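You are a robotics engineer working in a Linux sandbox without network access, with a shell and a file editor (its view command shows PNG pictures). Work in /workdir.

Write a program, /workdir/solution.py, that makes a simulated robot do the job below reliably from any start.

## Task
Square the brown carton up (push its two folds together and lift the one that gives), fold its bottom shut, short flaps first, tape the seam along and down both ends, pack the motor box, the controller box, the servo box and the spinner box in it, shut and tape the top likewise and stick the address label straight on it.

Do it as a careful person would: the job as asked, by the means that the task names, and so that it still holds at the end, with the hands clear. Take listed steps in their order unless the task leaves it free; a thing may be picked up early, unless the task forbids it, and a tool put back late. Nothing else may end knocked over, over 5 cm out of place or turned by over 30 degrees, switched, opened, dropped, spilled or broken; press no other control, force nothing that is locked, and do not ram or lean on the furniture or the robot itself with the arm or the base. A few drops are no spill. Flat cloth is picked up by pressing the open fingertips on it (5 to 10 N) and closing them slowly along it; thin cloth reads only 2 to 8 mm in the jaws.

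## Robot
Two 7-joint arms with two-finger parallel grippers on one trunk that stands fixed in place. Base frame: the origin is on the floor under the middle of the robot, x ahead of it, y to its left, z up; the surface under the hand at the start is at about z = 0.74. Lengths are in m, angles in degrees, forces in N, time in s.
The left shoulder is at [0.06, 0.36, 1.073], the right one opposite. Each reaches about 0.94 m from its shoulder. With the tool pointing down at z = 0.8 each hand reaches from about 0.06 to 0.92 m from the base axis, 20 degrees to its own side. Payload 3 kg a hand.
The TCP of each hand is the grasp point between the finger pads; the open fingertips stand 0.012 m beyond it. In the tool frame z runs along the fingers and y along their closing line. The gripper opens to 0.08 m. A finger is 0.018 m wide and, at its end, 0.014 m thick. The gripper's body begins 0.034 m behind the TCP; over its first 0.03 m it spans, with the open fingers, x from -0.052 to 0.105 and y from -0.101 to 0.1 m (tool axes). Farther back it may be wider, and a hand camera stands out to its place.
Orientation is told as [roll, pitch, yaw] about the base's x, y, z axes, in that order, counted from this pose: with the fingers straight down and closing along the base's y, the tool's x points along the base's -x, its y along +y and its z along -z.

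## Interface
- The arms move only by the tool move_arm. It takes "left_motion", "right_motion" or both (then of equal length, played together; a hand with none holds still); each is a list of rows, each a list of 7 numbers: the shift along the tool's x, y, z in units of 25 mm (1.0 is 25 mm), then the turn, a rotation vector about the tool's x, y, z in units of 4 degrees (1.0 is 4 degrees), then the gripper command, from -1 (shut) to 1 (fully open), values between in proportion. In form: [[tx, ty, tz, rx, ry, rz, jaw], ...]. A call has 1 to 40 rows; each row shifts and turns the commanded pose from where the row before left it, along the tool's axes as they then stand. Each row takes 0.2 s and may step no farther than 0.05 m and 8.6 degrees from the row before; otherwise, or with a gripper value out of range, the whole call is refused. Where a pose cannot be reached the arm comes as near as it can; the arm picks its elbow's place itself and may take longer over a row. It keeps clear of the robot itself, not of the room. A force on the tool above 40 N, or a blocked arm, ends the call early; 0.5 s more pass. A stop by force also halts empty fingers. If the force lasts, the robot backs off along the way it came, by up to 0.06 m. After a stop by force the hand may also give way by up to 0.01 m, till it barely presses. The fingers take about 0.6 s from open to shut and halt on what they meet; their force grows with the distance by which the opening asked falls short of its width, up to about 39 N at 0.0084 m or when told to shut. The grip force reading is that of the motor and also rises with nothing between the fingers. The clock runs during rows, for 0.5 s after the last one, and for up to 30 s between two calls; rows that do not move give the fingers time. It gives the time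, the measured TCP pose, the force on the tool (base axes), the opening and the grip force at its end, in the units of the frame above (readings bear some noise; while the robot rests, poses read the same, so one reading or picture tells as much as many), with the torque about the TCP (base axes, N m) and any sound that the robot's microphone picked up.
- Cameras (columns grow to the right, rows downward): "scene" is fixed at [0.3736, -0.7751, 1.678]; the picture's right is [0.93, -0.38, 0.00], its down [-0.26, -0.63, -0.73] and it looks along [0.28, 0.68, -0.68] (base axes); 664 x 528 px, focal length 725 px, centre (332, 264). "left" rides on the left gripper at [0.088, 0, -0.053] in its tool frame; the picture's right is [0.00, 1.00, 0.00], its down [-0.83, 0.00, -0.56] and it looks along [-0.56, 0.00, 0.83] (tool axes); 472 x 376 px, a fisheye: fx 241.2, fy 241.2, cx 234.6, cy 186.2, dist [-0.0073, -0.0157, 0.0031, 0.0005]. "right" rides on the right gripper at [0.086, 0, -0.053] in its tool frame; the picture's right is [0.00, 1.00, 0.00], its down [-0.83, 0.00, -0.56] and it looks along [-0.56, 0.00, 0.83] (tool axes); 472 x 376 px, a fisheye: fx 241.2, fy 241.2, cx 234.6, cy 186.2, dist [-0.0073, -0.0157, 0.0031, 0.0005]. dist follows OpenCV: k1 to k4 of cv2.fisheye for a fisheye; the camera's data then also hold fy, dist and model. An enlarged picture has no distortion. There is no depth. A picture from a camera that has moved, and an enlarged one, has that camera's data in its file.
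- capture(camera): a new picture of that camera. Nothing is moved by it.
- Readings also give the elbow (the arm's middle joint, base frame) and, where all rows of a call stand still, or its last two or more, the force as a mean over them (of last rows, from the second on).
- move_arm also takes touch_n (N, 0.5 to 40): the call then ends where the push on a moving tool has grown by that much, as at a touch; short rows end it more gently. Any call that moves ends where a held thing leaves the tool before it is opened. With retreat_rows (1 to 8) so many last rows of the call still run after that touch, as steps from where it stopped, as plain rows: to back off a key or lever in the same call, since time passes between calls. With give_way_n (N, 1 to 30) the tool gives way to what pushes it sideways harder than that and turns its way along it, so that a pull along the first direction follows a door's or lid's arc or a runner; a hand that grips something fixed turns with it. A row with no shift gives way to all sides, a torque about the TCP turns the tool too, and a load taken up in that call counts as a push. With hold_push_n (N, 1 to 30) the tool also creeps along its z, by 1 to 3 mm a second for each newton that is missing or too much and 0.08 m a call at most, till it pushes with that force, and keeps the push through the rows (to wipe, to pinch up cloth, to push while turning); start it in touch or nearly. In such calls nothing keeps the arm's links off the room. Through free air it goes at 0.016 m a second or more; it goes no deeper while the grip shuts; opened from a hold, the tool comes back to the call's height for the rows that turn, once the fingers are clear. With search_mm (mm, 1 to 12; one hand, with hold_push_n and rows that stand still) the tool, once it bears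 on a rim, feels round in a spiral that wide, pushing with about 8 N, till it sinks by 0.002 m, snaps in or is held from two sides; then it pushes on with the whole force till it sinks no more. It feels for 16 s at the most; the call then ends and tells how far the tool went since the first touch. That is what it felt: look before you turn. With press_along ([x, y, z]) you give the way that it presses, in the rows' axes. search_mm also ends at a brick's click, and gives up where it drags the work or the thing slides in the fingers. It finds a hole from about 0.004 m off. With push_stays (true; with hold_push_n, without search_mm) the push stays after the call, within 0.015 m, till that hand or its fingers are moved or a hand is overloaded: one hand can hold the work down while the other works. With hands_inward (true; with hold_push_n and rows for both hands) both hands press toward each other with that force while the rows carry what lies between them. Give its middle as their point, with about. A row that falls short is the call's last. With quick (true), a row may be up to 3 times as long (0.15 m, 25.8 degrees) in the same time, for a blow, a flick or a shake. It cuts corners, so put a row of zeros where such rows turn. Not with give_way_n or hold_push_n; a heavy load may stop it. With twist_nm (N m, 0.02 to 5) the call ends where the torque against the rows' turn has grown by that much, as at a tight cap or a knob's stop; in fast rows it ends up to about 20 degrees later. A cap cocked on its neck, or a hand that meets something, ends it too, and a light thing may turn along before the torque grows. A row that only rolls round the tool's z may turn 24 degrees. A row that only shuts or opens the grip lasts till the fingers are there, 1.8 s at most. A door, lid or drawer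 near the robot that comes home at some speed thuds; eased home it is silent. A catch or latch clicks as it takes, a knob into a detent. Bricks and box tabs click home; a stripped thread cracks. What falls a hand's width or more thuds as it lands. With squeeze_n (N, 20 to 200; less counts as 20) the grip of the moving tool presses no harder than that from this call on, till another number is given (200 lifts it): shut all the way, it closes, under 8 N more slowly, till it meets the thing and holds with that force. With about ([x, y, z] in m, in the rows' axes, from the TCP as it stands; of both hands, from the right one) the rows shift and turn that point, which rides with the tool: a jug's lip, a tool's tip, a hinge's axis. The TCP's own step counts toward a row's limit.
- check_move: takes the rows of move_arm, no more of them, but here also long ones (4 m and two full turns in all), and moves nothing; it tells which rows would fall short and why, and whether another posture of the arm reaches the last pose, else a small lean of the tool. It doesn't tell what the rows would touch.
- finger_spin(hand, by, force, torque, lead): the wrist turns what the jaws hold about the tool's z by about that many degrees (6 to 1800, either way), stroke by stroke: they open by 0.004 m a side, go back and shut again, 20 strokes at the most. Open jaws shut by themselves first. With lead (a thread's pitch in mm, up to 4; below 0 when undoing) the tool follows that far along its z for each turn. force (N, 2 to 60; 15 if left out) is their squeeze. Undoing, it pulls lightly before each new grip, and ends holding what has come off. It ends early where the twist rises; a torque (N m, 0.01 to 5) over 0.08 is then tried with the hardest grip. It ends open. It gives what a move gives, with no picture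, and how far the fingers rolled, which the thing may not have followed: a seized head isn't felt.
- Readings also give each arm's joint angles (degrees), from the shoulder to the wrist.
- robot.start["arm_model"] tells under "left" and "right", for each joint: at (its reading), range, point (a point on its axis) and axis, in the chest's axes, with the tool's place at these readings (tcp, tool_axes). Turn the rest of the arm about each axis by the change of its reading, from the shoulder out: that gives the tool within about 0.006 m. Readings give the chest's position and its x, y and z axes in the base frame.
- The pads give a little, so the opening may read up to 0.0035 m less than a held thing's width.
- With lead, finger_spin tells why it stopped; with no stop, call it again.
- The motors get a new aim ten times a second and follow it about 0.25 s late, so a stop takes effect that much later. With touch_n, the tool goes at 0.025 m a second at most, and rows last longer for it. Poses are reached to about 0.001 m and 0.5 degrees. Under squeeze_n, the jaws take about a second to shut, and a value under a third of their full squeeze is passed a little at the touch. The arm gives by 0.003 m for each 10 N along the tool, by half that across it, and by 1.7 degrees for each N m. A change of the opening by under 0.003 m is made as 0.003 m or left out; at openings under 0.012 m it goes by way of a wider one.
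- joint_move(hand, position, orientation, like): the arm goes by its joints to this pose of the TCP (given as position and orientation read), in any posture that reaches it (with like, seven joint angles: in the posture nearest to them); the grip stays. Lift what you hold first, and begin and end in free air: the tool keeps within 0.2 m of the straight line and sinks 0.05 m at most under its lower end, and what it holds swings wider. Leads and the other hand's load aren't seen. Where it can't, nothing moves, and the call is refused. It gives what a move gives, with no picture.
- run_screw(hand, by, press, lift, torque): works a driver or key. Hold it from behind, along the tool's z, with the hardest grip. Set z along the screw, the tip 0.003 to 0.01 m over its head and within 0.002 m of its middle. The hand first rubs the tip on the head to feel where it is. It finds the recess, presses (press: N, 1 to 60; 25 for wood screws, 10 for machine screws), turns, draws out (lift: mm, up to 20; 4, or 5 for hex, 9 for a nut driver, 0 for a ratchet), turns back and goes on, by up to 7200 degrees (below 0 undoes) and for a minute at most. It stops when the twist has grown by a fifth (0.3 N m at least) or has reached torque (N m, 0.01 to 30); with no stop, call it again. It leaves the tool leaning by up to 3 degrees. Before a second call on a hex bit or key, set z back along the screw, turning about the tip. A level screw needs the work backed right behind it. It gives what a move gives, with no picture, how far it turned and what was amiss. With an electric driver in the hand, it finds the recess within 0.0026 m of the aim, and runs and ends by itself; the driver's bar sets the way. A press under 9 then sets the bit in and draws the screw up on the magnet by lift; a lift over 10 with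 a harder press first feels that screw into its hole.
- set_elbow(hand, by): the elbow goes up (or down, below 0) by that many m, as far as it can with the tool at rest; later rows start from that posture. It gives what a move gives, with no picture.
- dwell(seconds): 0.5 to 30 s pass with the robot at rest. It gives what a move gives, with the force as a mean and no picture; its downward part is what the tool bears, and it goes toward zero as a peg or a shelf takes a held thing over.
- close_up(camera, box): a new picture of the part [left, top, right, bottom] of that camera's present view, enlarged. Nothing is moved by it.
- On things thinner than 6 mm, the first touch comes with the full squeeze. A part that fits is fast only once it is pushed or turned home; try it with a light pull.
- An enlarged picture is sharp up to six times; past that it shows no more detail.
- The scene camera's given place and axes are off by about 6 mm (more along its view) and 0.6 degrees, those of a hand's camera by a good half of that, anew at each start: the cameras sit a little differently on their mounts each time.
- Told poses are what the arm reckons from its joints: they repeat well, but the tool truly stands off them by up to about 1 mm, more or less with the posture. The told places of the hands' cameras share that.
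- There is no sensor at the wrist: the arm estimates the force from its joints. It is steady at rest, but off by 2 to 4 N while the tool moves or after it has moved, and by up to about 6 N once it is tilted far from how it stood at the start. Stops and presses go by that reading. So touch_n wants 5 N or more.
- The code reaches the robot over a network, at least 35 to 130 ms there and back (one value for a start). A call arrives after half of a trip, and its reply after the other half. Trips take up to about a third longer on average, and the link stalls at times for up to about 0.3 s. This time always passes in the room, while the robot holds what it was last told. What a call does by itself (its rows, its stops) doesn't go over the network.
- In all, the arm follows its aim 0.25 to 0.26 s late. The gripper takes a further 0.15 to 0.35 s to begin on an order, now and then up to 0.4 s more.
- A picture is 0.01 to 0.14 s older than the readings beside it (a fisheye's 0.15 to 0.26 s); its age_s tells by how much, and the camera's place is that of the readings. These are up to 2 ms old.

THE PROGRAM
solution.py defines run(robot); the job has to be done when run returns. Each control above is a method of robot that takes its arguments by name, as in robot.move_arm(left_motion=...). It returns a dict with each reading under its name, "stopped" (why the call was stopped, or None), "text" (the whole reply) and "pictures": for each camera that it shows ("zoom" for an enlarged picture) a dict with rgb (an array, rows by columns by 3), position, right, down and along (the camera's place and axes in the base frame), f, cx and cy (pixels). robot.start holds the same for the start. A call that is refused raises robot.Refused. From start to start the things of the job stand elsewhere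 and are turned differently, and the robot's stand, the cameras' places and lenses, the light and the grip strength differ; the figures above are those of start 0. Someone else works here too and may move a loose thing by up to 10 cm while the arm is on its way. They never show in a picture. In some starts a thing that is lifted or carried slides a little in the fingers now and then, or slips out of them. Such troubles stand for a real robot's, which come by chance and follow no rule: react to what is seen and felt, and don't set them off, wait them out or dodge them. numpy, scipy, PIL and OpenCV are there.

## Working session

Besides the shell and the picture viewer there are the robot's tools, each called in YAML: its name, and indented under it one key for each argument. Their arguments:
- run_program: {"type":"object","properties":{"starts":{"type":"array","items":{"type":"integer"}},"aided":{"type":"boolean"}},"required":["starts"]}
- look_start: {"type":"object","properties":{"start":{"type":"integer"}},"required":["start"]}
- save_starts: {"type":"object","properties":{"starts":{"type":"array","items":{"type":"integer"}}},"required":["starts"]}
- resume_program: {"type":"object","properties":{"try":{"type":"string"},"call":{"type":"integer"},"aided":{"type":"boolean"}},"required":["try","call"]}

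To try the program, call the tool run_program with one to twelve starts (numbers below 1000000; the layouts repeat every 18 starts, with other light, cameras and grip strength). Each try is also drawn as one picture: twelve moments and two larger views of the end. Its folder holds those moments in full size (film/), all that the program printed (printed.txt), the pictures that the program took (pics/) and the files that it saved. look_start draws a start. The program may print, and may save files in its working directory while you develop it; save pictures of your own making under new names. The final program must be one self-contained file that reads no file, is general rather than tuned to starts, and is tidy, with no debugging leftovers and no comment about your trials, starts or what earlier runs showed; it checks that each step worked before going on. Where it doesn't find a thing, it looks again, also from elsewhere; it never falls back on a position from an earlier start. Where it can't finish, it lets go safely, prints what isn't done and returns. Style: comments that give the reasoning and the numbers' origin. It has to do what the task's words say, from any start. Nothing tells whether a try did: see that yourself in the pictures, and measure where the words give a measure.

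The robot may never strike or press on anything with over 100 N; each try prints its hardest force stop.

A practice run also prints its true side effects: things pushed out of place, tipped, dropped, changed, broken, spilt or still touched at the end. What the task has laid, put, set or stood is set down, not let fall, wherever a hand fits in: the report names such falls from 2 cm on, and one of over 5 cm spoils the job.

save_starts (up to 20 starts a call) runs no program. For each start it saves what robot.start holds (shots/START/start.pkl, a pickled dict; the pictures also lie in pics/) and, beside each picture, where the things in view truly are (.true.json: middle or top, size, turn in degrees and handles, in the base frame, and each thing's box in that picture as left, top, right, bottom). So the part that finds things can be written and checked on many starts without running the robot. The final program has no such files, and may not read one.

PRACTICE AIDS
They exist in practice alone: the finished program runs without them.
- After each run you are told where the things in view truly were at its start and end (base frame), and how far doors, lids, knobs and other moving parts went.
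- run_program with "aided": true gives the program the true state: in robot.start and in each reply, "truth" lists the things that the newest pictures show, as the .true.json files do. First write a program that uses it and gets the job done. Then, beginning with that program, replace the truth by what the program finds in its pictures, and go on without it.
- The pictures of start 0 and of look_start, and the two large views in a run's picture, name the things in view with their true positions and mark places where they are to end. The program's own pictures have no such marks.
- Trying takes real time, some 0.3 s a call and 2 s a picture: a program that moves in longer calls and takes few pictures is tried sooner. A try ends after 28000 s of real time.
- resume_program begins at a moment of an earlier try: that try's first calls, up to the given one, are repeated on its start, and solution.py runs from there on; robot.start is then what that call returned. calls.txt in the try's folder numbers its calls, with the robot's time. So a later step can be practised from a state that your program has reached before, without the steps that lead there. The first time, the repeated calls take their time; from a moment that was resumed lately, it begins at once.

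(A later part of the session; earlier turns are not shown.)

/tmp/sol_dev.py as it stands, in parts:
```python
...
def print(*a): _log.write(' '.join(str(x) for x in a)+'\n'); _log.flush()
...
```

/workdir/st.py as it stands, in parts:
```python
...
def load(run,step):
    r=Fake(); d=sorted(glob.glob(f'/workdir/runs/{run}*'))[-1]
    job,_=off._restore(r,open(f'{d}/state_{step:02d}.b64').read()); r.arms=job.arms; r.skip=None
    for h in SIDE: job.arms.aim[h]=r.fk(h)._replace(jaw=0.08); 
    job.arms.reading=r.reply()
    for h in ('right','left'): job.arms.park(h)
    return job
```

View /workdir/runs/111_start91/film.png

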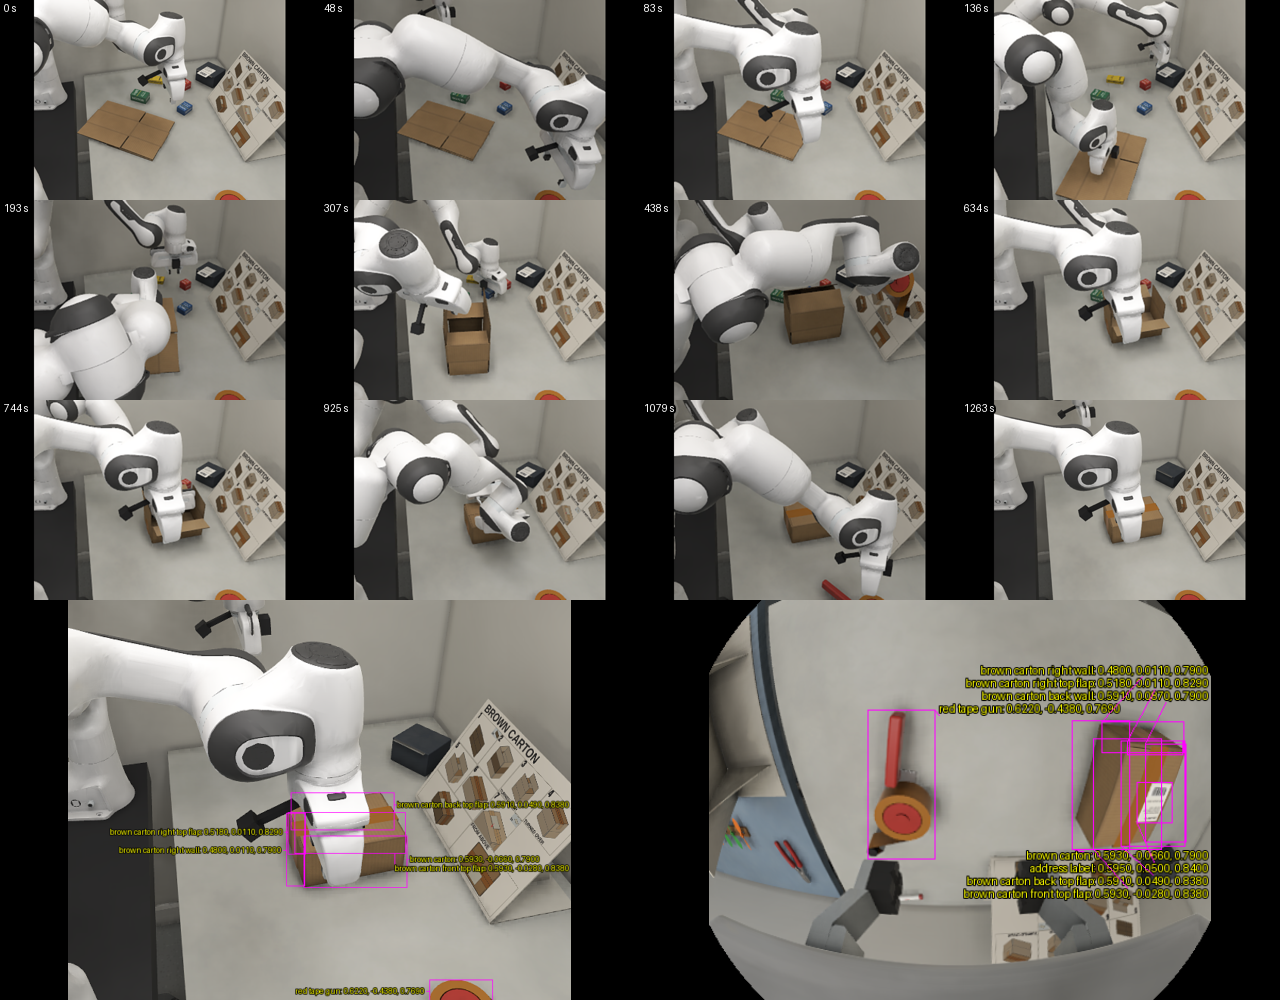

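```bash
cd /workdir && sed -n 1,4p runs/111_start91/calls.txt | cut -c1-200; grep -n -i "snap\|rip" runs/111_start91/calls.txt | head -3 | cut -c1-200; tail -3 runs/111_start91/calls.txt | cut -c1-200; cat runs/111_start91/pics/884_zoom.json; echo; python3 - <<'E'
import glob,json,numpy as np
for f in sorted(glob.glob('runs/111_start92/pics/*_zoom.json')):
    d=json.load(open(f)); print(f[-13:-10],np.round(d['position'],2),np.round(d['along'],2),round(d['f']),end=' | ') if int(f[-13:-10])>230 else None
E
```

```text
1 1.8 s joint_move
2 2.8 s dwell
3 2.9 s capture
4 4.5 s joint_move
826 1261.4 s move_arm
827 1262.2 s joint_move
828 1263.3 s move_arm
{"position": [0.5653, 0.0662, 1.079], "right": [0.0013, 0.9974, -0.0714], "down": [0.9323, 0.0246, 0.3607], "along": [0.3616, -0.0671, -0.9299], "f": 409.5, "cx": 226.5, "cy": 396.1, "age_s": 0.22}
246 [0.44 0.23 1.13] [ 0.5  -0.71 -0.5 ] 329 | 251 [ 0.44 -0.23  1.13] [ 0.5   0.71 -0.49] 329 | 255 [ 0.56 -0.35  1.07] [ 0.38 -0.   -0.93] 288 | 332 [0.44 0.23 1.13] [ 0.5  -0.71 -0.5 ] 331 | 337 [ 0.44 -0.22  1.13] [ 0.5   0.71 -0.5 ] 332 | 343 [ 0.83 -0.06  1.12] [-0.75  0.22 -0.63] 371 | 348 [0.36 0.02 1.12] [ 0.8  -0.01 -0.61] 389 | 367 [0.44 0.24 1.1 ] [ 0.5  -0.71 -0.5 ] 331 | 371 [ 0.44 -0.22  1.1 ] [ 0.5   0.71 -0.5 ] 333 | 388 [0.44 0.24 1.1 ] [ 0.5  -0.71 -0.5 ] 329 | 394 [ 0.44 -0.22  1.1 ] [ 0.5   0.71 -0.5 ] 330 | 401 [0.69 0.28 0.98] [ 0.38 -0.02 -0.93] 475 | 430 [0.49 0.36 0.98] [ 0.38  0.   -0.93] 474 | 458 [0.71 0.4  0.98] [ 0.38  0.01 -0.92] 472 | 485 [0.58 0.27 0.98] [ 0.38 -0.02 -0.93] 476 | 510 [0.44 0.24 1.1 ] [ 0.5  -0.71 -0.5 ] 331 | 514 [ 0.44 -0.22  1.1 ] [ 0.5   0.71 -0.49] 331 | 532 [0.44 0.24 1.1 ] [ 0.5  -0.71 -0.5 ] 329 | 536 [ 0.44 -0.22  1.1 ] [ 0.5   0.71 -0.5 ] 332 | 552 [0.44 0.23 1.1 ] [ 0.5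  -0.71 -0.49] 328 | 556 [ 0.44 -0.22  1.1 ] [ 0.5   0.71 -0.5 ] 330 | 559 [ 0.56 -0.35  1.07] [ 0.38  0.   -0.92] 287 | 636 [0.44 0.23 1.1 ] [ 0.5  -0.71 -0.5 ] 331 | 642 [ 0.44 -0.22  1.1 ] [ 0.5   0.71 -0.5 ] 330 | 647 [0.8  0.01 1.06] [-0.68 -0.   -0.73] 379 | 652 [0.36 0.01 1.04] [ 0.8  0.  -0.6] 388 | 658 [ 0.56 -0.35  1.07] [ 0.38  0.01 -0.93] 287 | 664 [0.87 0.29 1.01] [ 0.13  0.24 -0.96] 368 | 687 [ 0.75 -0.05  1.11] [-0.49 -0.02 -0.87] 715 | 703 [0.57 0.07 1.08] [ 0.37 -0.06 -0.93] 406 | 730 [0.57 0.07 1.08] [ 0.36 -0.06 -0.93] 407 | 
```

```bash
cd /workdir && cat > fin.py <<'E'
# fin.py RUN... : for final builds: last tape inspection pictures of bottom and top, and the last label picture
import glob,json,sys,cv2,numpy as np
rows=[]
for run in sys.argv[1:]:
    Z=[(f[:-5]+'.png',json.load(open(f))) for f in sorted(glob.glob(f'runs/{run}/pics/*_zoom.json'),key=lambda f:int(f.split('/')[-1].split('_')[0]))]
    pairs=[i for i in range(len(Z)-1) if Z[i][1]['along'][0]<-0.35 and 340<Z[i][1]['f']<420 and Z[i+1][1]['along'][0]>0.5 and 340<Z[i+1][1]['f']<420]
    # packing pictures lie between the bottom's and the top's
    pack=[i for i in range(len(Z)) if 455<Z[i][1]['f']<495 and pairs and i>pairs[0]]
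    bottom=[i for i in pairs if not pack or i<pack[0]][-1:]; top=[i for i in pairs if pack and i>pack[0]][-1:]
    idx=[j for i in bottom+top for j in (i,i+1)]+[len(Z)-1]
    ims=[cv2.resize(cv2.imread(Z[i][0]),(300,240),interpolation=cv2.INTER_AREA) for i in idx]
    ims+=[np.zeros((240,300,3),np.uint8)]*(5-len(ims))
    row=np.hstack(ims); cv2.putText(row,f'{run} n={len(pairs)}',(4,16),0,0.55,(0,255,255),2); rows.append(row)
cv2.imwrite('v/a.png',np.vstack(rows))
E
python3 fin.py 111_start9{1,2,3,4,5}; cp v/a.png v/b.png; python3 fin.py 111_start9{6,7,8,9} 111_start100
```

```text
(no output)
```

View /workdir/v/b.png

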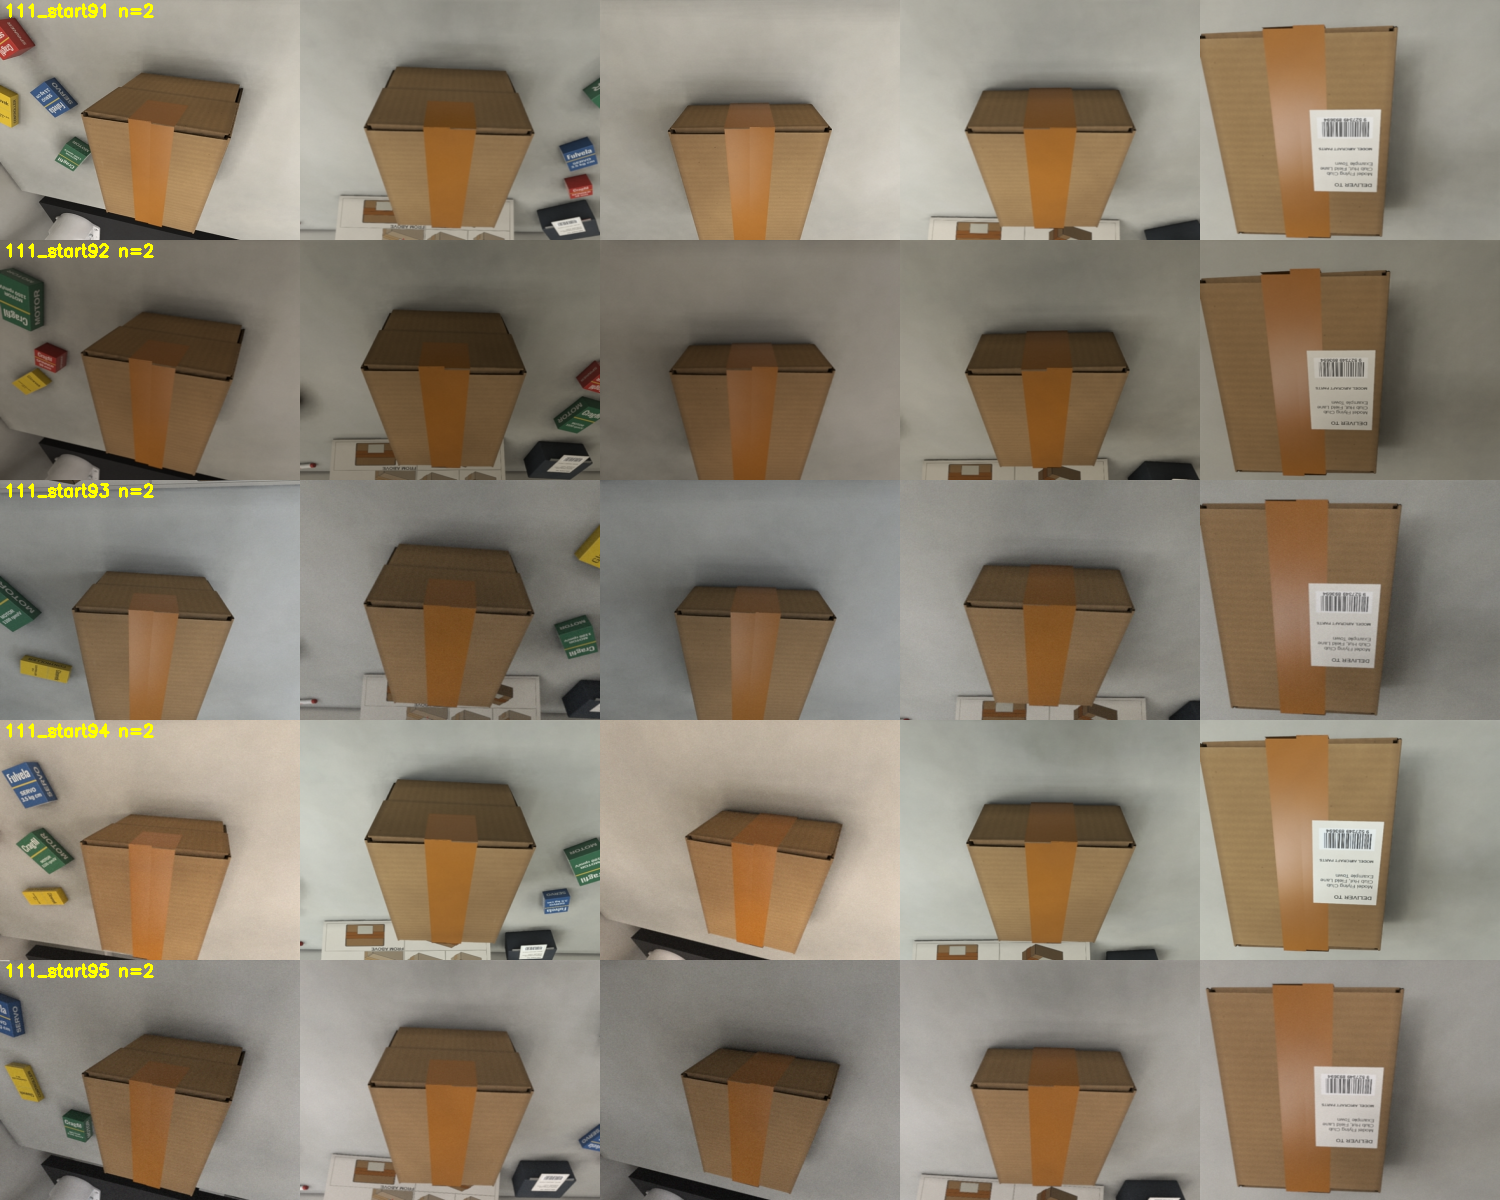

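View /workdir/v/a.png

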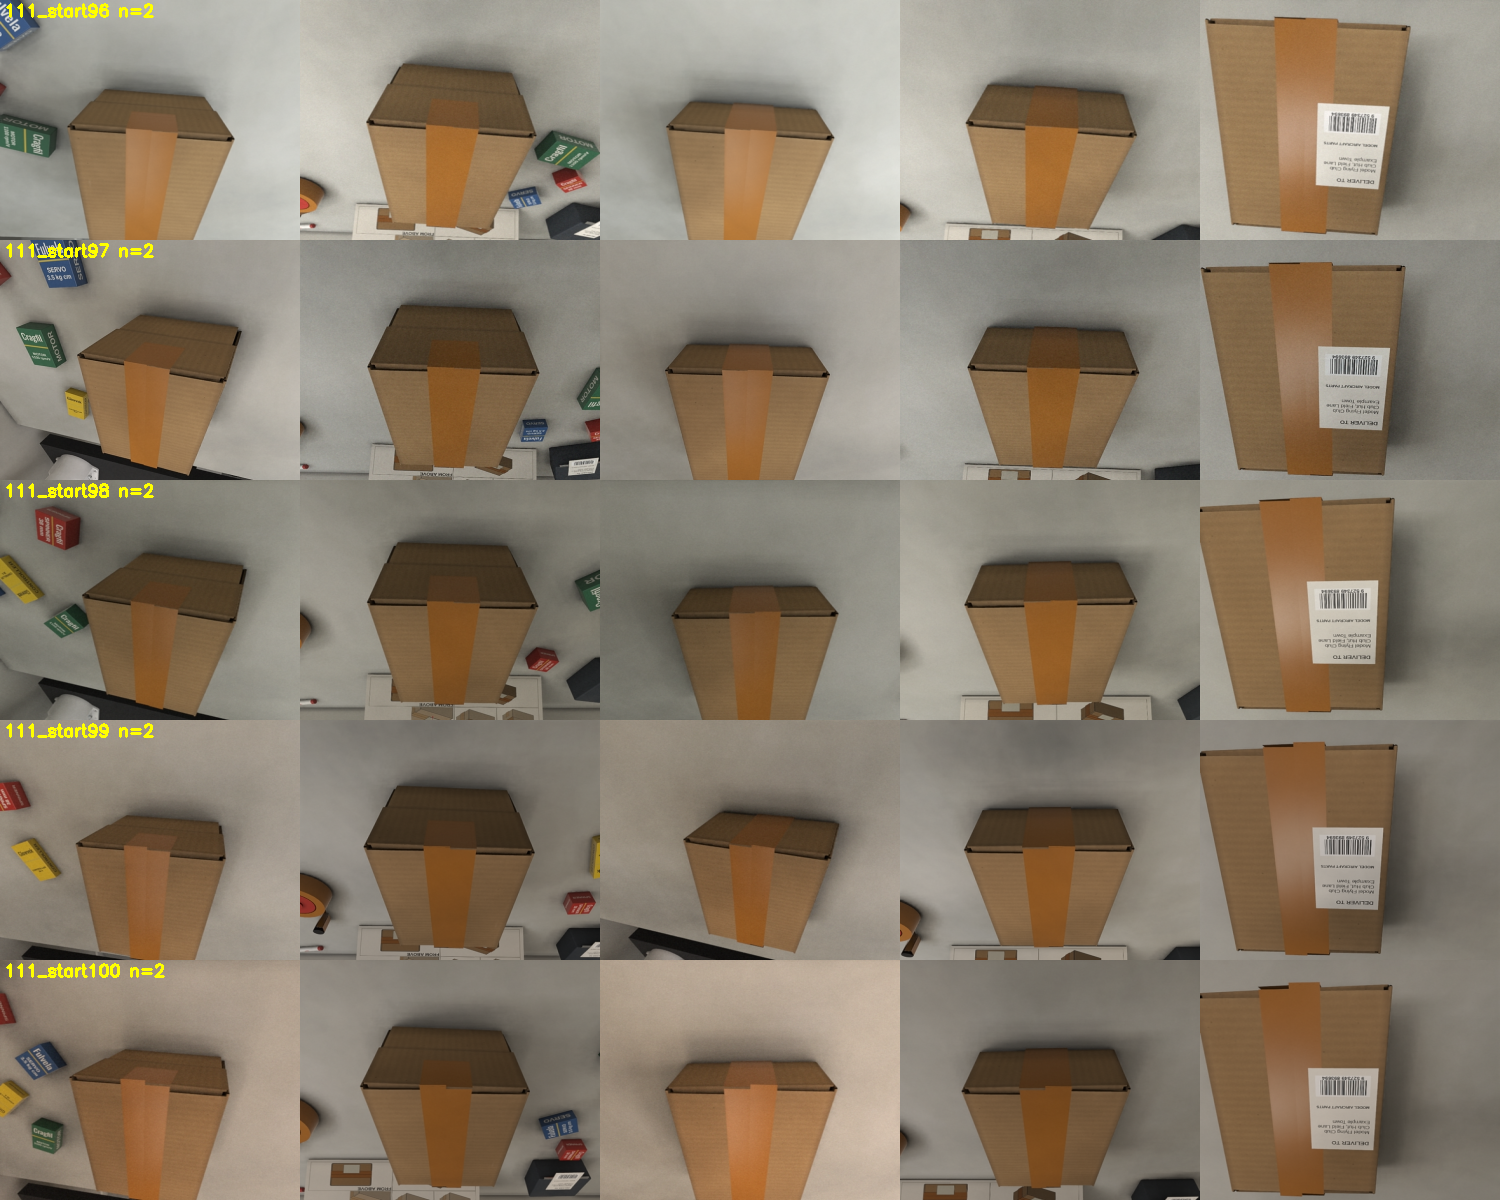

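```bash
cd /workdir; grep -l "label is not in the fingers" runs/*/log.txt | head; grep -l "FAILED" runs/09[0-9]*/log.txt runs/1[01]*/log.txt | while read f; do echo $f $(grep FAILED $f | cut -c1-150); done
```

```text
runs/096_start51/log.txt
runs/108_start64/log.txt
runs/090_start24/log.txt FAILED Trouble('6 attempts have failed')
runs/092_start24/log.txt FAILED Trouble('6 attempts have failed')
runs/096_start43/log.txt FAILED Trouble('6 attempts have failed')
runs/096_start50/log.txt FAILED Trouble('6 attempts have failed')
runs/096_start51/log.txt FAILED Trouble('6 attempts have failed')
runs/101_start50/log.txt FAILED RuntimeError() Traceback (most recent call last):
runs/104_start54/log.txt FAILED NameError("name 'GUN_FAR_END' is not defined") Traceback (most recent call last):
runs/104_start55/log.txt FAILED NameError("name 'GUN_FAR_END' is not defined") Traceback (most recent call last):
runs/104_start56/log.txt FAILED NameError("name 'GUN_FAR_END' is not defined") Traceback (most recent call last):
runs/104_start57/log.txt FAILED NameError("name 'GUN_FAR_END' is not defined") Traceback (most recent call last):
runs/104_start58/log.txt FAILED NameError("name 'GUN_FAR_END' is not defined") Traceback (most recent call last):
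runs/104_start59/log.txt FAILED NameError("name 'GUN_FAR_END' is not defined") Traceback (most recent call last):
runs/104_start60/log.txt FAILED NameError("name 'GUN_FAR_END' is not defined") Traceback (most recent call last):
runs/104_start61/log.txt FAILED NameError("name 'GUN_FAR_END' is not defined") Traceback (most recent call last):
runs/104_start62/log.txt FAILED NameError("name 'GUN_FAR_END' is not defined") Traceback (most recent call last):
runs/104_start63/log.txt FAILED NameError("name 'GUN_FAR_END' is not defined") Traceback (most recent call last):
runs/105_start54/log.txt FAILED Trouble('10 attempts have failed')
runs/105_start55/log.txt FAILED Trouble('10 attempts have failed')
runs/106_start54/log.txt FAILED Trouble('10 attempts have failed')
runs/108_start64/log.txt FAILED Trouble('10 attempts have failed')
runs/108_start69/log.txt FAILED Trouble('10 attempts have failed')
runs/109_start79/log.txt FAILED Trouble('10 attempts have failed')
```

```bash
cd /workdir && sed -n '/# ---- taking and putting back/,/def tape(self)/p' src/6_job.py | sed -n 20,130p; sed -n '/def peel_label/,$p' src/6_job.py
```

```text
    def lift(self, hand, pose):
        self.arms.go(hand, pose._replace(jaw=0), step=0.02)
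        self.check_hold(hand)

    def check_hold(self, hand):
        held = self.held[hand]
        if self.arms.width(hand) < held.width / 2:
            self.released(hand)
            # Till it is found again, it is taken to lie under the hand.
            pose = self.arms.aim[hand]
            below = held.place + vec(*(pose.p - held.grip.p)[:2], 0)
            self.eyes.enter(held.name, below)
            raise Trouble(f'the {held.name} has slipped out of the fingers')

    def released(self, hand):
        del self.held[hand]
        self.arms.load[hand] = np.empty((0, 4))

    def lower(self, hand, pose):
        """Lower what a hand holds to a pose or till it bears on something. Returns the height left."""
        # At 10 mm a second, the 0.25 s that a stop takes add no more than about 10 N.
        self.arms.go(hand, raised(pose, -0.002)._replace(jaw=0), step=0.002, touch_n=6)
        self.check_hold(hand)
        return self.arms.aim[hand].p[2] - pose.p[2]

    def put_back(self, hand):
        arms, held = self.arms, self.held[hand]
        way = [raised(held.grip, 0.125), held.grip]
        if held.name == 'gun' and (slid := self.eyes.gun_slide()):
            # The less of the handle is left to bear against the hand, the farther the nose may sink.
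            droop = np.interp(slid, (0.025, 0.1), (20, 60))
            way = at(held.place, slid_gun_stroke(slid, droop))
            way.insert(0, raised(way[0], 0.04))
            with suppress(Trouble):
                arms.nudge(hand, slid * Z, step=0.012)
            arms.load[hand] = np.vstack([gun_load(slid, share * droop) for share in (0, 0.5, 1)])
        above = [raised(pose, 0.025)._replace(jaw=0) for pose in way]
        arms.begin(hand, above + way[-1:])
        arms.go(hand, *above[1:], step=0.02)
        self.lower(hand, way[-1])
        arms.jaws(hand, held.grip.jaw)
        self.released(hand)
        self.eyes.enter(held.name, held.place)
        arms.nudge(hand, 0.12 * Z)

    # ---- tape ----

    def lay_gun_down(self, place):
        arms = self.arms
        tipping = at(place, lay_down_stroke())
        arms.begin('right', [raised(tipping[0], 0.08), *tipping, backed(tipping[-1], 0.08)], ['gun'])
        arms.go('right', tipping[0], step=0.015)
        arms.jaws('right', 0, squeeze_n=20)
        arms.go('right', *[pose._replace(jaw=0) for pose in tipping[1:]], swing=5)
        arms.jaws('right', OPEN)
        arms.go('right', backed(tipping[-1], 0.08), step=0.01)
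        self.eyes.gun = 'lying'
        self.eyes.enter('gun', vec(*placed(vec(0.121, 0.085, 0), place)[:2], place[2]))

    def flip_gun(self, place):
        arms, options = self.arms, []
        # Its own place is known to be free; 8 cm nearer, the arm also reaches above the nose.
        goal = self.homes.get('gun', place) - 0.08 * X
        for way_round, way_on in product((0, 180), repeat=2):
            up, down = map(at, (place, goal), flip_strokes(way_round))
            # The hand may take either way round to its new heading.
            halfway = Pose((up[-1].p + down[0].p) / 2,
                           turn(Z, wrap(goal[2] - place[2] + 180) / 2 + way_on) @ up[0].R, 0.0)
            stroke = [raised(up[0], 0.1)._replace(jaw=0.05), *up, halfway, *down]
            options.append((arms.choose('right', stroke, ['gun'])[0], stroke))
        stroke = highest(options)[1]
        arms.begin('right', stroke, ['gun'])
        arms.go('right', stroke[1]._replace(jaw=0.05), step=0.01)
        arms.jaws('right', 0, squeeze_n=20)
        arms.go('right', stroke[2], step=0.012)
        arms.go('right', stroke[3], step=0.005)
        arms.go('right', *stroke[4:], step=0.008, swing=4)
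        arms.jaws('right', 0.05)
        arms.go('right', backed(arms.aim['right'], 0.1), step=0.02)
        self.eyes.gun = 'lying'
        self.eyes.enter('gun', goal)

    def take_gun(self):
        arms, eyes = self.arms, self.eyes
        place = eyes.locate('gun', 'right')
        if eyes.gun != 'lying':
            {'standing': self.lay_gun_down, 'flipped': self.flip_gun}[eyes.gun](place)
            place = eyes.locate('gun', 'right')
            if eyes.gun != 'lying':
                raise Trouble('the gun does not lie right way up')
        stroke = at(place, [raised(GUN_GRIP, 0.1), GUN_GRIP, raised(GUN_GRIP, 0.22)])
        # The glance sees the handle end on, which tells its place along itself to 5 mm only.
        self.grip('right', 'gun', stroke, placed(GUN_RED[:6], place), 'red',
                  width=2 * GUN_PARTS['handle'].half[1], squeeze=200, tolerance=0.009)
        home = self.homes['gun']
        self.held['right'] = self.held['right']._replace(place=home, grip=at(home, [GUN_GRIP])[0])
        arms.load['right'] = gun_load()
        self.lift('right', stroke[2])

    def tape(self):
    def peel_label(self):
        arms, eyes = self.arms, self.eyes
        arms.park('right')
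        place = eyes.locate('label', 'left')
        options = []
        for side in (1, -1):
            approach, peel = (at(place, part) for part in peel_stroke(side))
            gap = arms.gap(arms.swept('left', approach), ('label', 'feeder'))
            merit = min(arms.choose('left', approach + peel, ['label'])[0], gap / ROOM,
                        arms.choose('left', sum(stick_stroke(self.carton, side), []), ['carton'])[0])
            options.append((merit, side, approach, peel))
        _, side, approach, peel = highest(options)
        arms.begin('left', approach + peel, ['label'])
        arms.go('left', *approach[1:3], step=0.02)
        arms.go('left', approach[3], step=0.005)
        # From here on the label counts as in the hand: its glue keeps it there whatever happens.
        self.label_side = side
        arms.go('left', peel[0]._replace(jaw=0.012), step=0.003)
        arms.jaws('left', 0, squeeze_n=20)
        arms.go('left', peel[1], step=0.003)
        arms.go('left', *peel[2:], step=0.006)

    def stick_label(self):
        arms, eyes = self.arms, self.eyes
        if not self.label_side:
            self.peel_label()
        elif self.label_is_on():
            return
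        arms.jaws('left', 0)
        down, free = stick_stroke(self.carton, self.label_side)
        arms.load['left'] = vec([0, 0, 0.035, 0.035], [0, 0, 0.065, 0.035])
        eyes.forget('label')
        arms.begin('left', down + free, ['carton'])
        arms.go('left', down[1], step=0.02)
        slid = eyes.label_in_hand(self.carton, self.label_side)
        if slid is not None:
            down, free = stick_stroke(self.carton, self.label_side, slid)
        elif self.tried:
            self.label_side, arms.load['left'] = None, np.empty((0, 4))
            raise Trouble('the label is not in the fingers')
        arms.go('left', *down[2:4], step=0.01)
        arms.go('left', *down[4:], step=0.005)
        arms.load['left'] = np.empty((0, 4))
        arms.go('left', free[0])
        arms.wait(1)
        arms.go('left', free[1], step=0.004)
        arms.go('left', free[2], step=0.01)
        # If it has come away again, it clings to the lower finger; open jaws would let it turn there.
        arms.jaws('left', 0)
        arms.park('right')
        if not self.label_is_on():
            raise Trouble('the label is not on the carton')

    def label_is_on(self):
        self.label = self.eyes.label_on(self.carton, vec(0, LABEL_ASIDE, 0))
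        return self.label is not None

    def press_label(self):
        """Press each third of the label home, and see that it lies straight."""
        arms, carton = self.arms, self.carton
        if self.tried and not self.label_is_on():
            raise Trouble('the label is not on the carton')
        spots = at(carton.place, at(self.label, [fingertips(vec(x, 0, top_of(carton)), DOWN, 0.02)
                                                 for x in (0.03, 0, -0.03)]))
        arms.begin('left', [raised(spots[0], 0.06)] + spots, ['carton'])
        for spot in spots:
            arms.go('left', raised(spot, 0.015))
            arms.go('left', raised(spot, 0.003), step=0.006)
            arms.press('left', -Z, 9, 0.015)
            arms.nudge('left', 0.02 * Z, step=0.01)
        arms.nudge('left', 0.06 * Z)
        if not self.label_is_on():
            raise Trouble('the label has come off')
        if abs(self.label[2]) > 5:
            print(f'The label lies askew by {abs(self.label[2]):.0f} degrees.')

    def hands_clear(self):
        for hand in SIDE:
            self.arms.park(hand)

    def steps(self):
        """The job in its order, as (what it is called, how it is done)."""
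        return [('look round', self.survey),
                ('square the carton up', self.square_up),
                ('stand it up', self.stand_up),
                ("fold the bottom's short flaps", self.fold_short_flaps),
                ('turn it to the gun', self.bring_to_taping_site),
                ("fold the bottom's long flaps", self.fold_long_flaps),
                ('tape the bottom', self.tape),
                ('turn it over', self.turn_over),
                ('spread the top flaps', self.spread_long_flaps),
                *[(f'pack the {name}', lambda name=name: self.pack(name)) for name in SLOTS],
                ('set the packed carton straight', self.straighten),
                ("fold the top's short flaps", self.fold_short_flaps),
                ("fold the top's long flaps", self.fold_long_flaps),
                ('tape the top', self.tape),
                ('put the gun in its place', self.tidy_gun),
                ('stick the label on', self.stick_label),
                ('press the label down', self.press_label),
                ('take the hands clear', self.hands_clear)]

    # ---- when a step goes wrong ----

    def back_off(self):
        """Lift both hands out of whatever they were at, and put back a box or the gun."""
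        arms = self.arms
        arms.wait(1)   # fingers that have lost their load are still closing
        # The right hand first: tape may have to tear, while the left still holds the carton.
        for hand in ('right', 'left'):
            with suppress(Trouble):
                if hand in self.held:
                    self.check_hold(hand)
            # 0.98 m is a hand's length above the carton's open flaps; 0.1 m of free tape tears.
            rise = max(0.98 - arms.aim[hand].p[2], 0.13 if hand == 'right' and hand in self.held else 0)
            if rise > 0:
                with suppress(Trouble):
                    arms.nudge(hand, rise * Z, step=0.012)
        for hand in list(self.held):
            self.put_back(hand)

    def attempt(self, step):
        """Do a step. After any trouble, back off, see how the carton stands and begin it anew."""
        for self.tried in range(ATTEMPTS):
            try:
                if self.tried:
                    self.back_off()
                    if self.carton:
                        self.look_at_carton()
                return step()
            except Trouble as trouble:
                print(f'Trouble: {trouble}.')
        raise Trouble(f'{ATTEMPTS} attempts have failed')

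    def set_down(self):
        """What could not be put back is lowered from the resting hand till it bears, and left there."""
        for hand in list(self.held):
            pose = self.arms.aim[hand]
            self.lower(hand, raised(pose, TABLE + 0.025 - pose.p[2]))
            self.arms.jaws(hand, OPEN)
            self.released(hand)
            self.arms.go(hand, pose._replace(jaw=OPEN))

    def let_go(self):
        for action in (self.back_off, self.hands_clear, self.set_down):
            with suppress(Trouble):
                action()


def run(robot):
    job = Job(robot)
    steps = job.steps()
    for index, (what, step) in enumerate(steps):
        try:
            job.attempt(step)
        except Trouble as trouble:
            print(f'Cannot {what}: {trouble}. Not done:', '; '.join(name for name, _ in steps[index:]))
            job.let_go()
            return
    print('The carton is packed, taped and labelled.')
```

```bash
cd /workdir && for r in 096_start51 108_start64; do echo "#### $r"; sed -n '/^== 18/,$p' runs/$r/log.txt | grep -v "^  \[[0-9]*\][jd]" | cut -c1-200 | head -24; done
```

```text
#### 096_start51
== 18 stick the label on (after call 668, t=1060.4, real 600)
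  [673]m R 450,-329,1100 F-1,0,-1 w50  | 
spot label 0.85 [ 0.87   0.311 -2.167] err 1.7,-2.8,-0.2
  [682]m L 781,315,965 F2,-0,-1 w56  | 
  [683]m L 810,314,826 F2,-0,-0 w29  | 
  [684]m L 831,312,827 F1,-2,-1 w29  |  label(869,314,818,y-93,t12)
  [685]m L 831,313,835 F2,-0,-2 w13  |  label(869,314,823,y-92,t12)
  [686]m L 831,313,835 F2,-0,-2 w0  |  label(870,314,826,y-92,t9)
  [687]m L 826,313,845 F3,-0,-2 w0  |  label(864,314,831,y-93,t20)
  [688]m L 770,315,935 F3,-1,-1 w0  |  label(802,317,908,y-93,t42)
  [689]m L 770,315,934 F3,-1,-1 w0  | 
[693]j L 643,83,968 F1,1,-0 w0 q16,17,10,119,-32,27,-141 STOP stopped (left hand): the held thing left the tool; the commanded pose is now the measured one stopped (left hand): the held thing left the
Trouble: stopped (left hand): the held thing left the tool; the commanded pose is now the measured one.
  [695]m L 643,83,980 F1,0,-2 w0  | 
carton 0.94 [ 0.595 -0.02  -5.65 ] sh-2 [98. 98.] [89. 84.] err 0.8,0.1,1.4 true lw87 [97, 96, 90, 90, 98, 100, 90, 90]
fit_label [0.   0.04 0.  ] 0.0 0.0
label_on None ([0.677, 0.069, 0.781], -7.0, 65)
  [708]m L 643,32,1007 F0,-0,-0 w0  | 
  [714]m L 593,-19,1000 F3,-1,-1 w0  | 
  [715]m L 594,-20,930 F2,0,0 w0  | 
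fit_label [-0.     -0.     -0.0039  5.001 ] 0.08066481994459834 0.04838709677419355
Trouble: the label is not in the fingers.
  [723]m L 594,-20,980 F2,-1,-2 w0  | 
carton 0.94 [ 0.595 -0.02  -5.739] sh-2 [97. 98.] [88. 83.] err 0.6,0.0,1.3 true lw87 [97, 96, 90, 90, 98, 100, 90, 90]
#### 108_start64
== 18 stick the label on (after call 784, t=1185.3, real 905)
  [786]m R 450,-330,1100 F0,0,2 w50  | 
spot label 0.85 [0.86  0.275 2.924] err 0.4,0.0,0.9
  [794]m L 772,270,966 F-2,0,-2 w30  | 
  [795]m L 800,272,827 F-1,1,-1 w30  | 
  [796]m L 821,274,828 F-2,-1,-2 w30  | 
  [797]m L 821,273,836 F-1,0,-1 w12  |  label(862,276,823,y-88,t0)
  [798]m L 820,273,836 F-4,1,-2 w0  |  label(863,276,826,y-88,t3)
  [799]m L 816,273,846 F-1,0,-2 w0  |  label(858,275,830,y-88,t18)
  [800]m L 761,270,935 F-1,1,-2 w0  |  label(797,272,906,y-88,t41)
  [801]m L 761,270,936 F-1,2,-4 w0  | 
  [807]m L 606,4,1000 F-1,-1,-2 w0  | 
  [808]m L 607,4,931 F-0,2,-1 w0  |  label(634,3,893,y-93,t55)
fit_label [ 0.0022  0.0004 -0.1103  4.4597] 1.0 0.8976377952755905
  [813]m L 607,44,918 F-0,0,-3 w0  |  label(635,43,880,y-93,t55)
  [814]m L 576,45,864 F2,1,2 w0  | C=606,-73,790,y177,t90 motor(608,35,763,y-3,t0) controller(610,31,794,y177,t0) label(616,43,851,y-93,t1)
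  [815]m L 581,44,868 F-0,-0,-0 w14  | C=607,-73,790,y177,t90 label@l(-0,-18,38)
  [817]m L 560,46,871 F-0,0,-1 w14  |  label(599,44,852,y-94,t16)
  [818]m L 531,47,908 F-0,-1,-1 w14  | kt=90 label(560,44,871,y-97,t44)
  [821]m R 451,-331,1100 F2,2,1 w50  | 
fit_label [0.0069 0.0277 0.2131] 0.020774776976658926 0.13894324853228962
label_on None ([0.646, 0.06, 0.961], 179.0, 87)
Trouble: the label is not on the carton.
carton 0.92 [ 0.609  0.004 -2.725] sh-2 [98. 98.] [90. 82.] err 0.3,-0.3,0.3 true lw88 [96, 96, 90, 90, 98, 100, 90, 91]
```

```bash
cd /workdir && grep -n -i -E "(#|\"\"\").*(trial|practi|earlier run|\bruns?\b|\bstarts?\b|\btries\b|\btried\b|observed|showed|debug|todo|truth|sim)" solution.py | cut -c1-170; echo ---; grep -n "print(\|open(\|import \|truth\|pickle" solution.py | cut -c1-150; echo ---; sed -n 1,60p solution.py; awk '{ if (length>m) m=length } END {print m}' solution.py
```

```text
151:# Joint ranges and link offsets, as robot.start["arm_model"] gives them. Each offset leads
835:# droop till the handle meets the hand's camera, so the hand leans that far from the start.
883:# The opened carton. Its seam runs along the x of place. rim is the height of the long creases,
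1470:# Rolling the carton between both hands about y: the height of the grip at the start, in the
1471:# air and at the end, half the width gripped, the opening, and roll and pitch at start and end.
1808:    """The steps of the job. Each begins by looking, so that it can be tried again."""
1881:            # Near a tight start or goal it is enough to draw away steadily.
2051:        """Push the two folds together and lift the one that gives, from the angle start on."""
---
8:from collections import namedtuple
9:from contextlib import suppress
10:from itertools import product
12:import cv2
13:import numpy as np
14:from scipy.spatial.transform import Rotation
1747:def footprint(half_x, half_y, heights):
1753:STANDING_OUTLINE = footprint(OUTER_LONG, OUTER_WIDE, [TABLE + 0.01, TABLE + 0.07])
1958:        outline = footprint(width / 2, length / 2, [TABLE + height / 2])
1988:        landing = footprint(height / 2, length / 2, [TABLE + width / 2]) + vec((width + height) / 2, 0, 0, 0)
2014:        outline = footprint(*FLAT_HALF, [TABLE + 0.006])
2038:        if not (self.meant and self.lies_open()):
2040:            if not self.lies_open():
2043:    def lies_open(self):
2173:                           footprint(OUTER_LONG, OUTER_WIDE + FLAP, [TABLE + 0.01]),
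2619:            print(f'The label lies askew by {abs(self.label[2]):.0f} degrees.')
2675:                print(f'Trouble: {trouble}.')
2700:            print(f'Cannot {what}: {trouble}. Not done:', '; '.join(name for name, _ in steps[index:]))
2703:    print('The carton is packed, taped and labelled.')
---
"""Square up a flat carton, tape its bottom, pack four boxes, tape its top and label it.

The file has five parts: geometry, the arms (kinematics and planning), sight, the hands'
strokes, and the job. The constants are the things' own sizes and the way that card and tape
behave; where anything lies is found with the hand cameras.
Lengths are in m, angles in degrees, forces in N, all in the robot's base frame.
"""
from collections import namedtuple
from contextlib import suppress
from itertools import product

import cv2
import numpy as np
from scipy.spatial.transform import Rotation

# ======================================================================================
# Geometry
# ======================================================================================

X, Y, Z = np.eye(3)
TABLE = 0.74                      # height of the table top, from the robot's description
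SIDE = {'left': 1, 'right': -1}   # sign of y on each hand's own side
OTHER = {'left': 'right', 'right': 'left'}
OPEN = 0.08                       # the gripper's full opening
TIP = 0.012                       # the fingertips stand this far beyond the TCP
HALF_FINGER = 0.009               # half a finger's width
DOWN = np.diag([-1.0, 1.0, -1.0])  # tool axes at roll = pitch = yaw = 0

# A pose of the TCP: place, tool axes as columns, and opening (None: as it is).
Pose = namedtuple('Pose', 'p R jaw', defaults=[None])
# A cuboid: middle, axes as columns, half sizes.
Block = namedtuple('Block', 'centre R half')


class Trouble(Exception):
    """A step did not go as it should; the text says how."""


class Hemmed(Trouble):
    """No hand can get at a thing, or it has no free way."""


def vec(*values):
    return np.array(values, float)


def highest(options):
    """Of tuples that begin with a merit, the one with the most."""
    return max(options, key=lambda option: option[0])


def unit(v):
    return np.asarray(v, float) / np.linalg.norm(v)


def sin(degrees):
    return np.sin(np.radians(degrees))


def cos(degrees):
110
```

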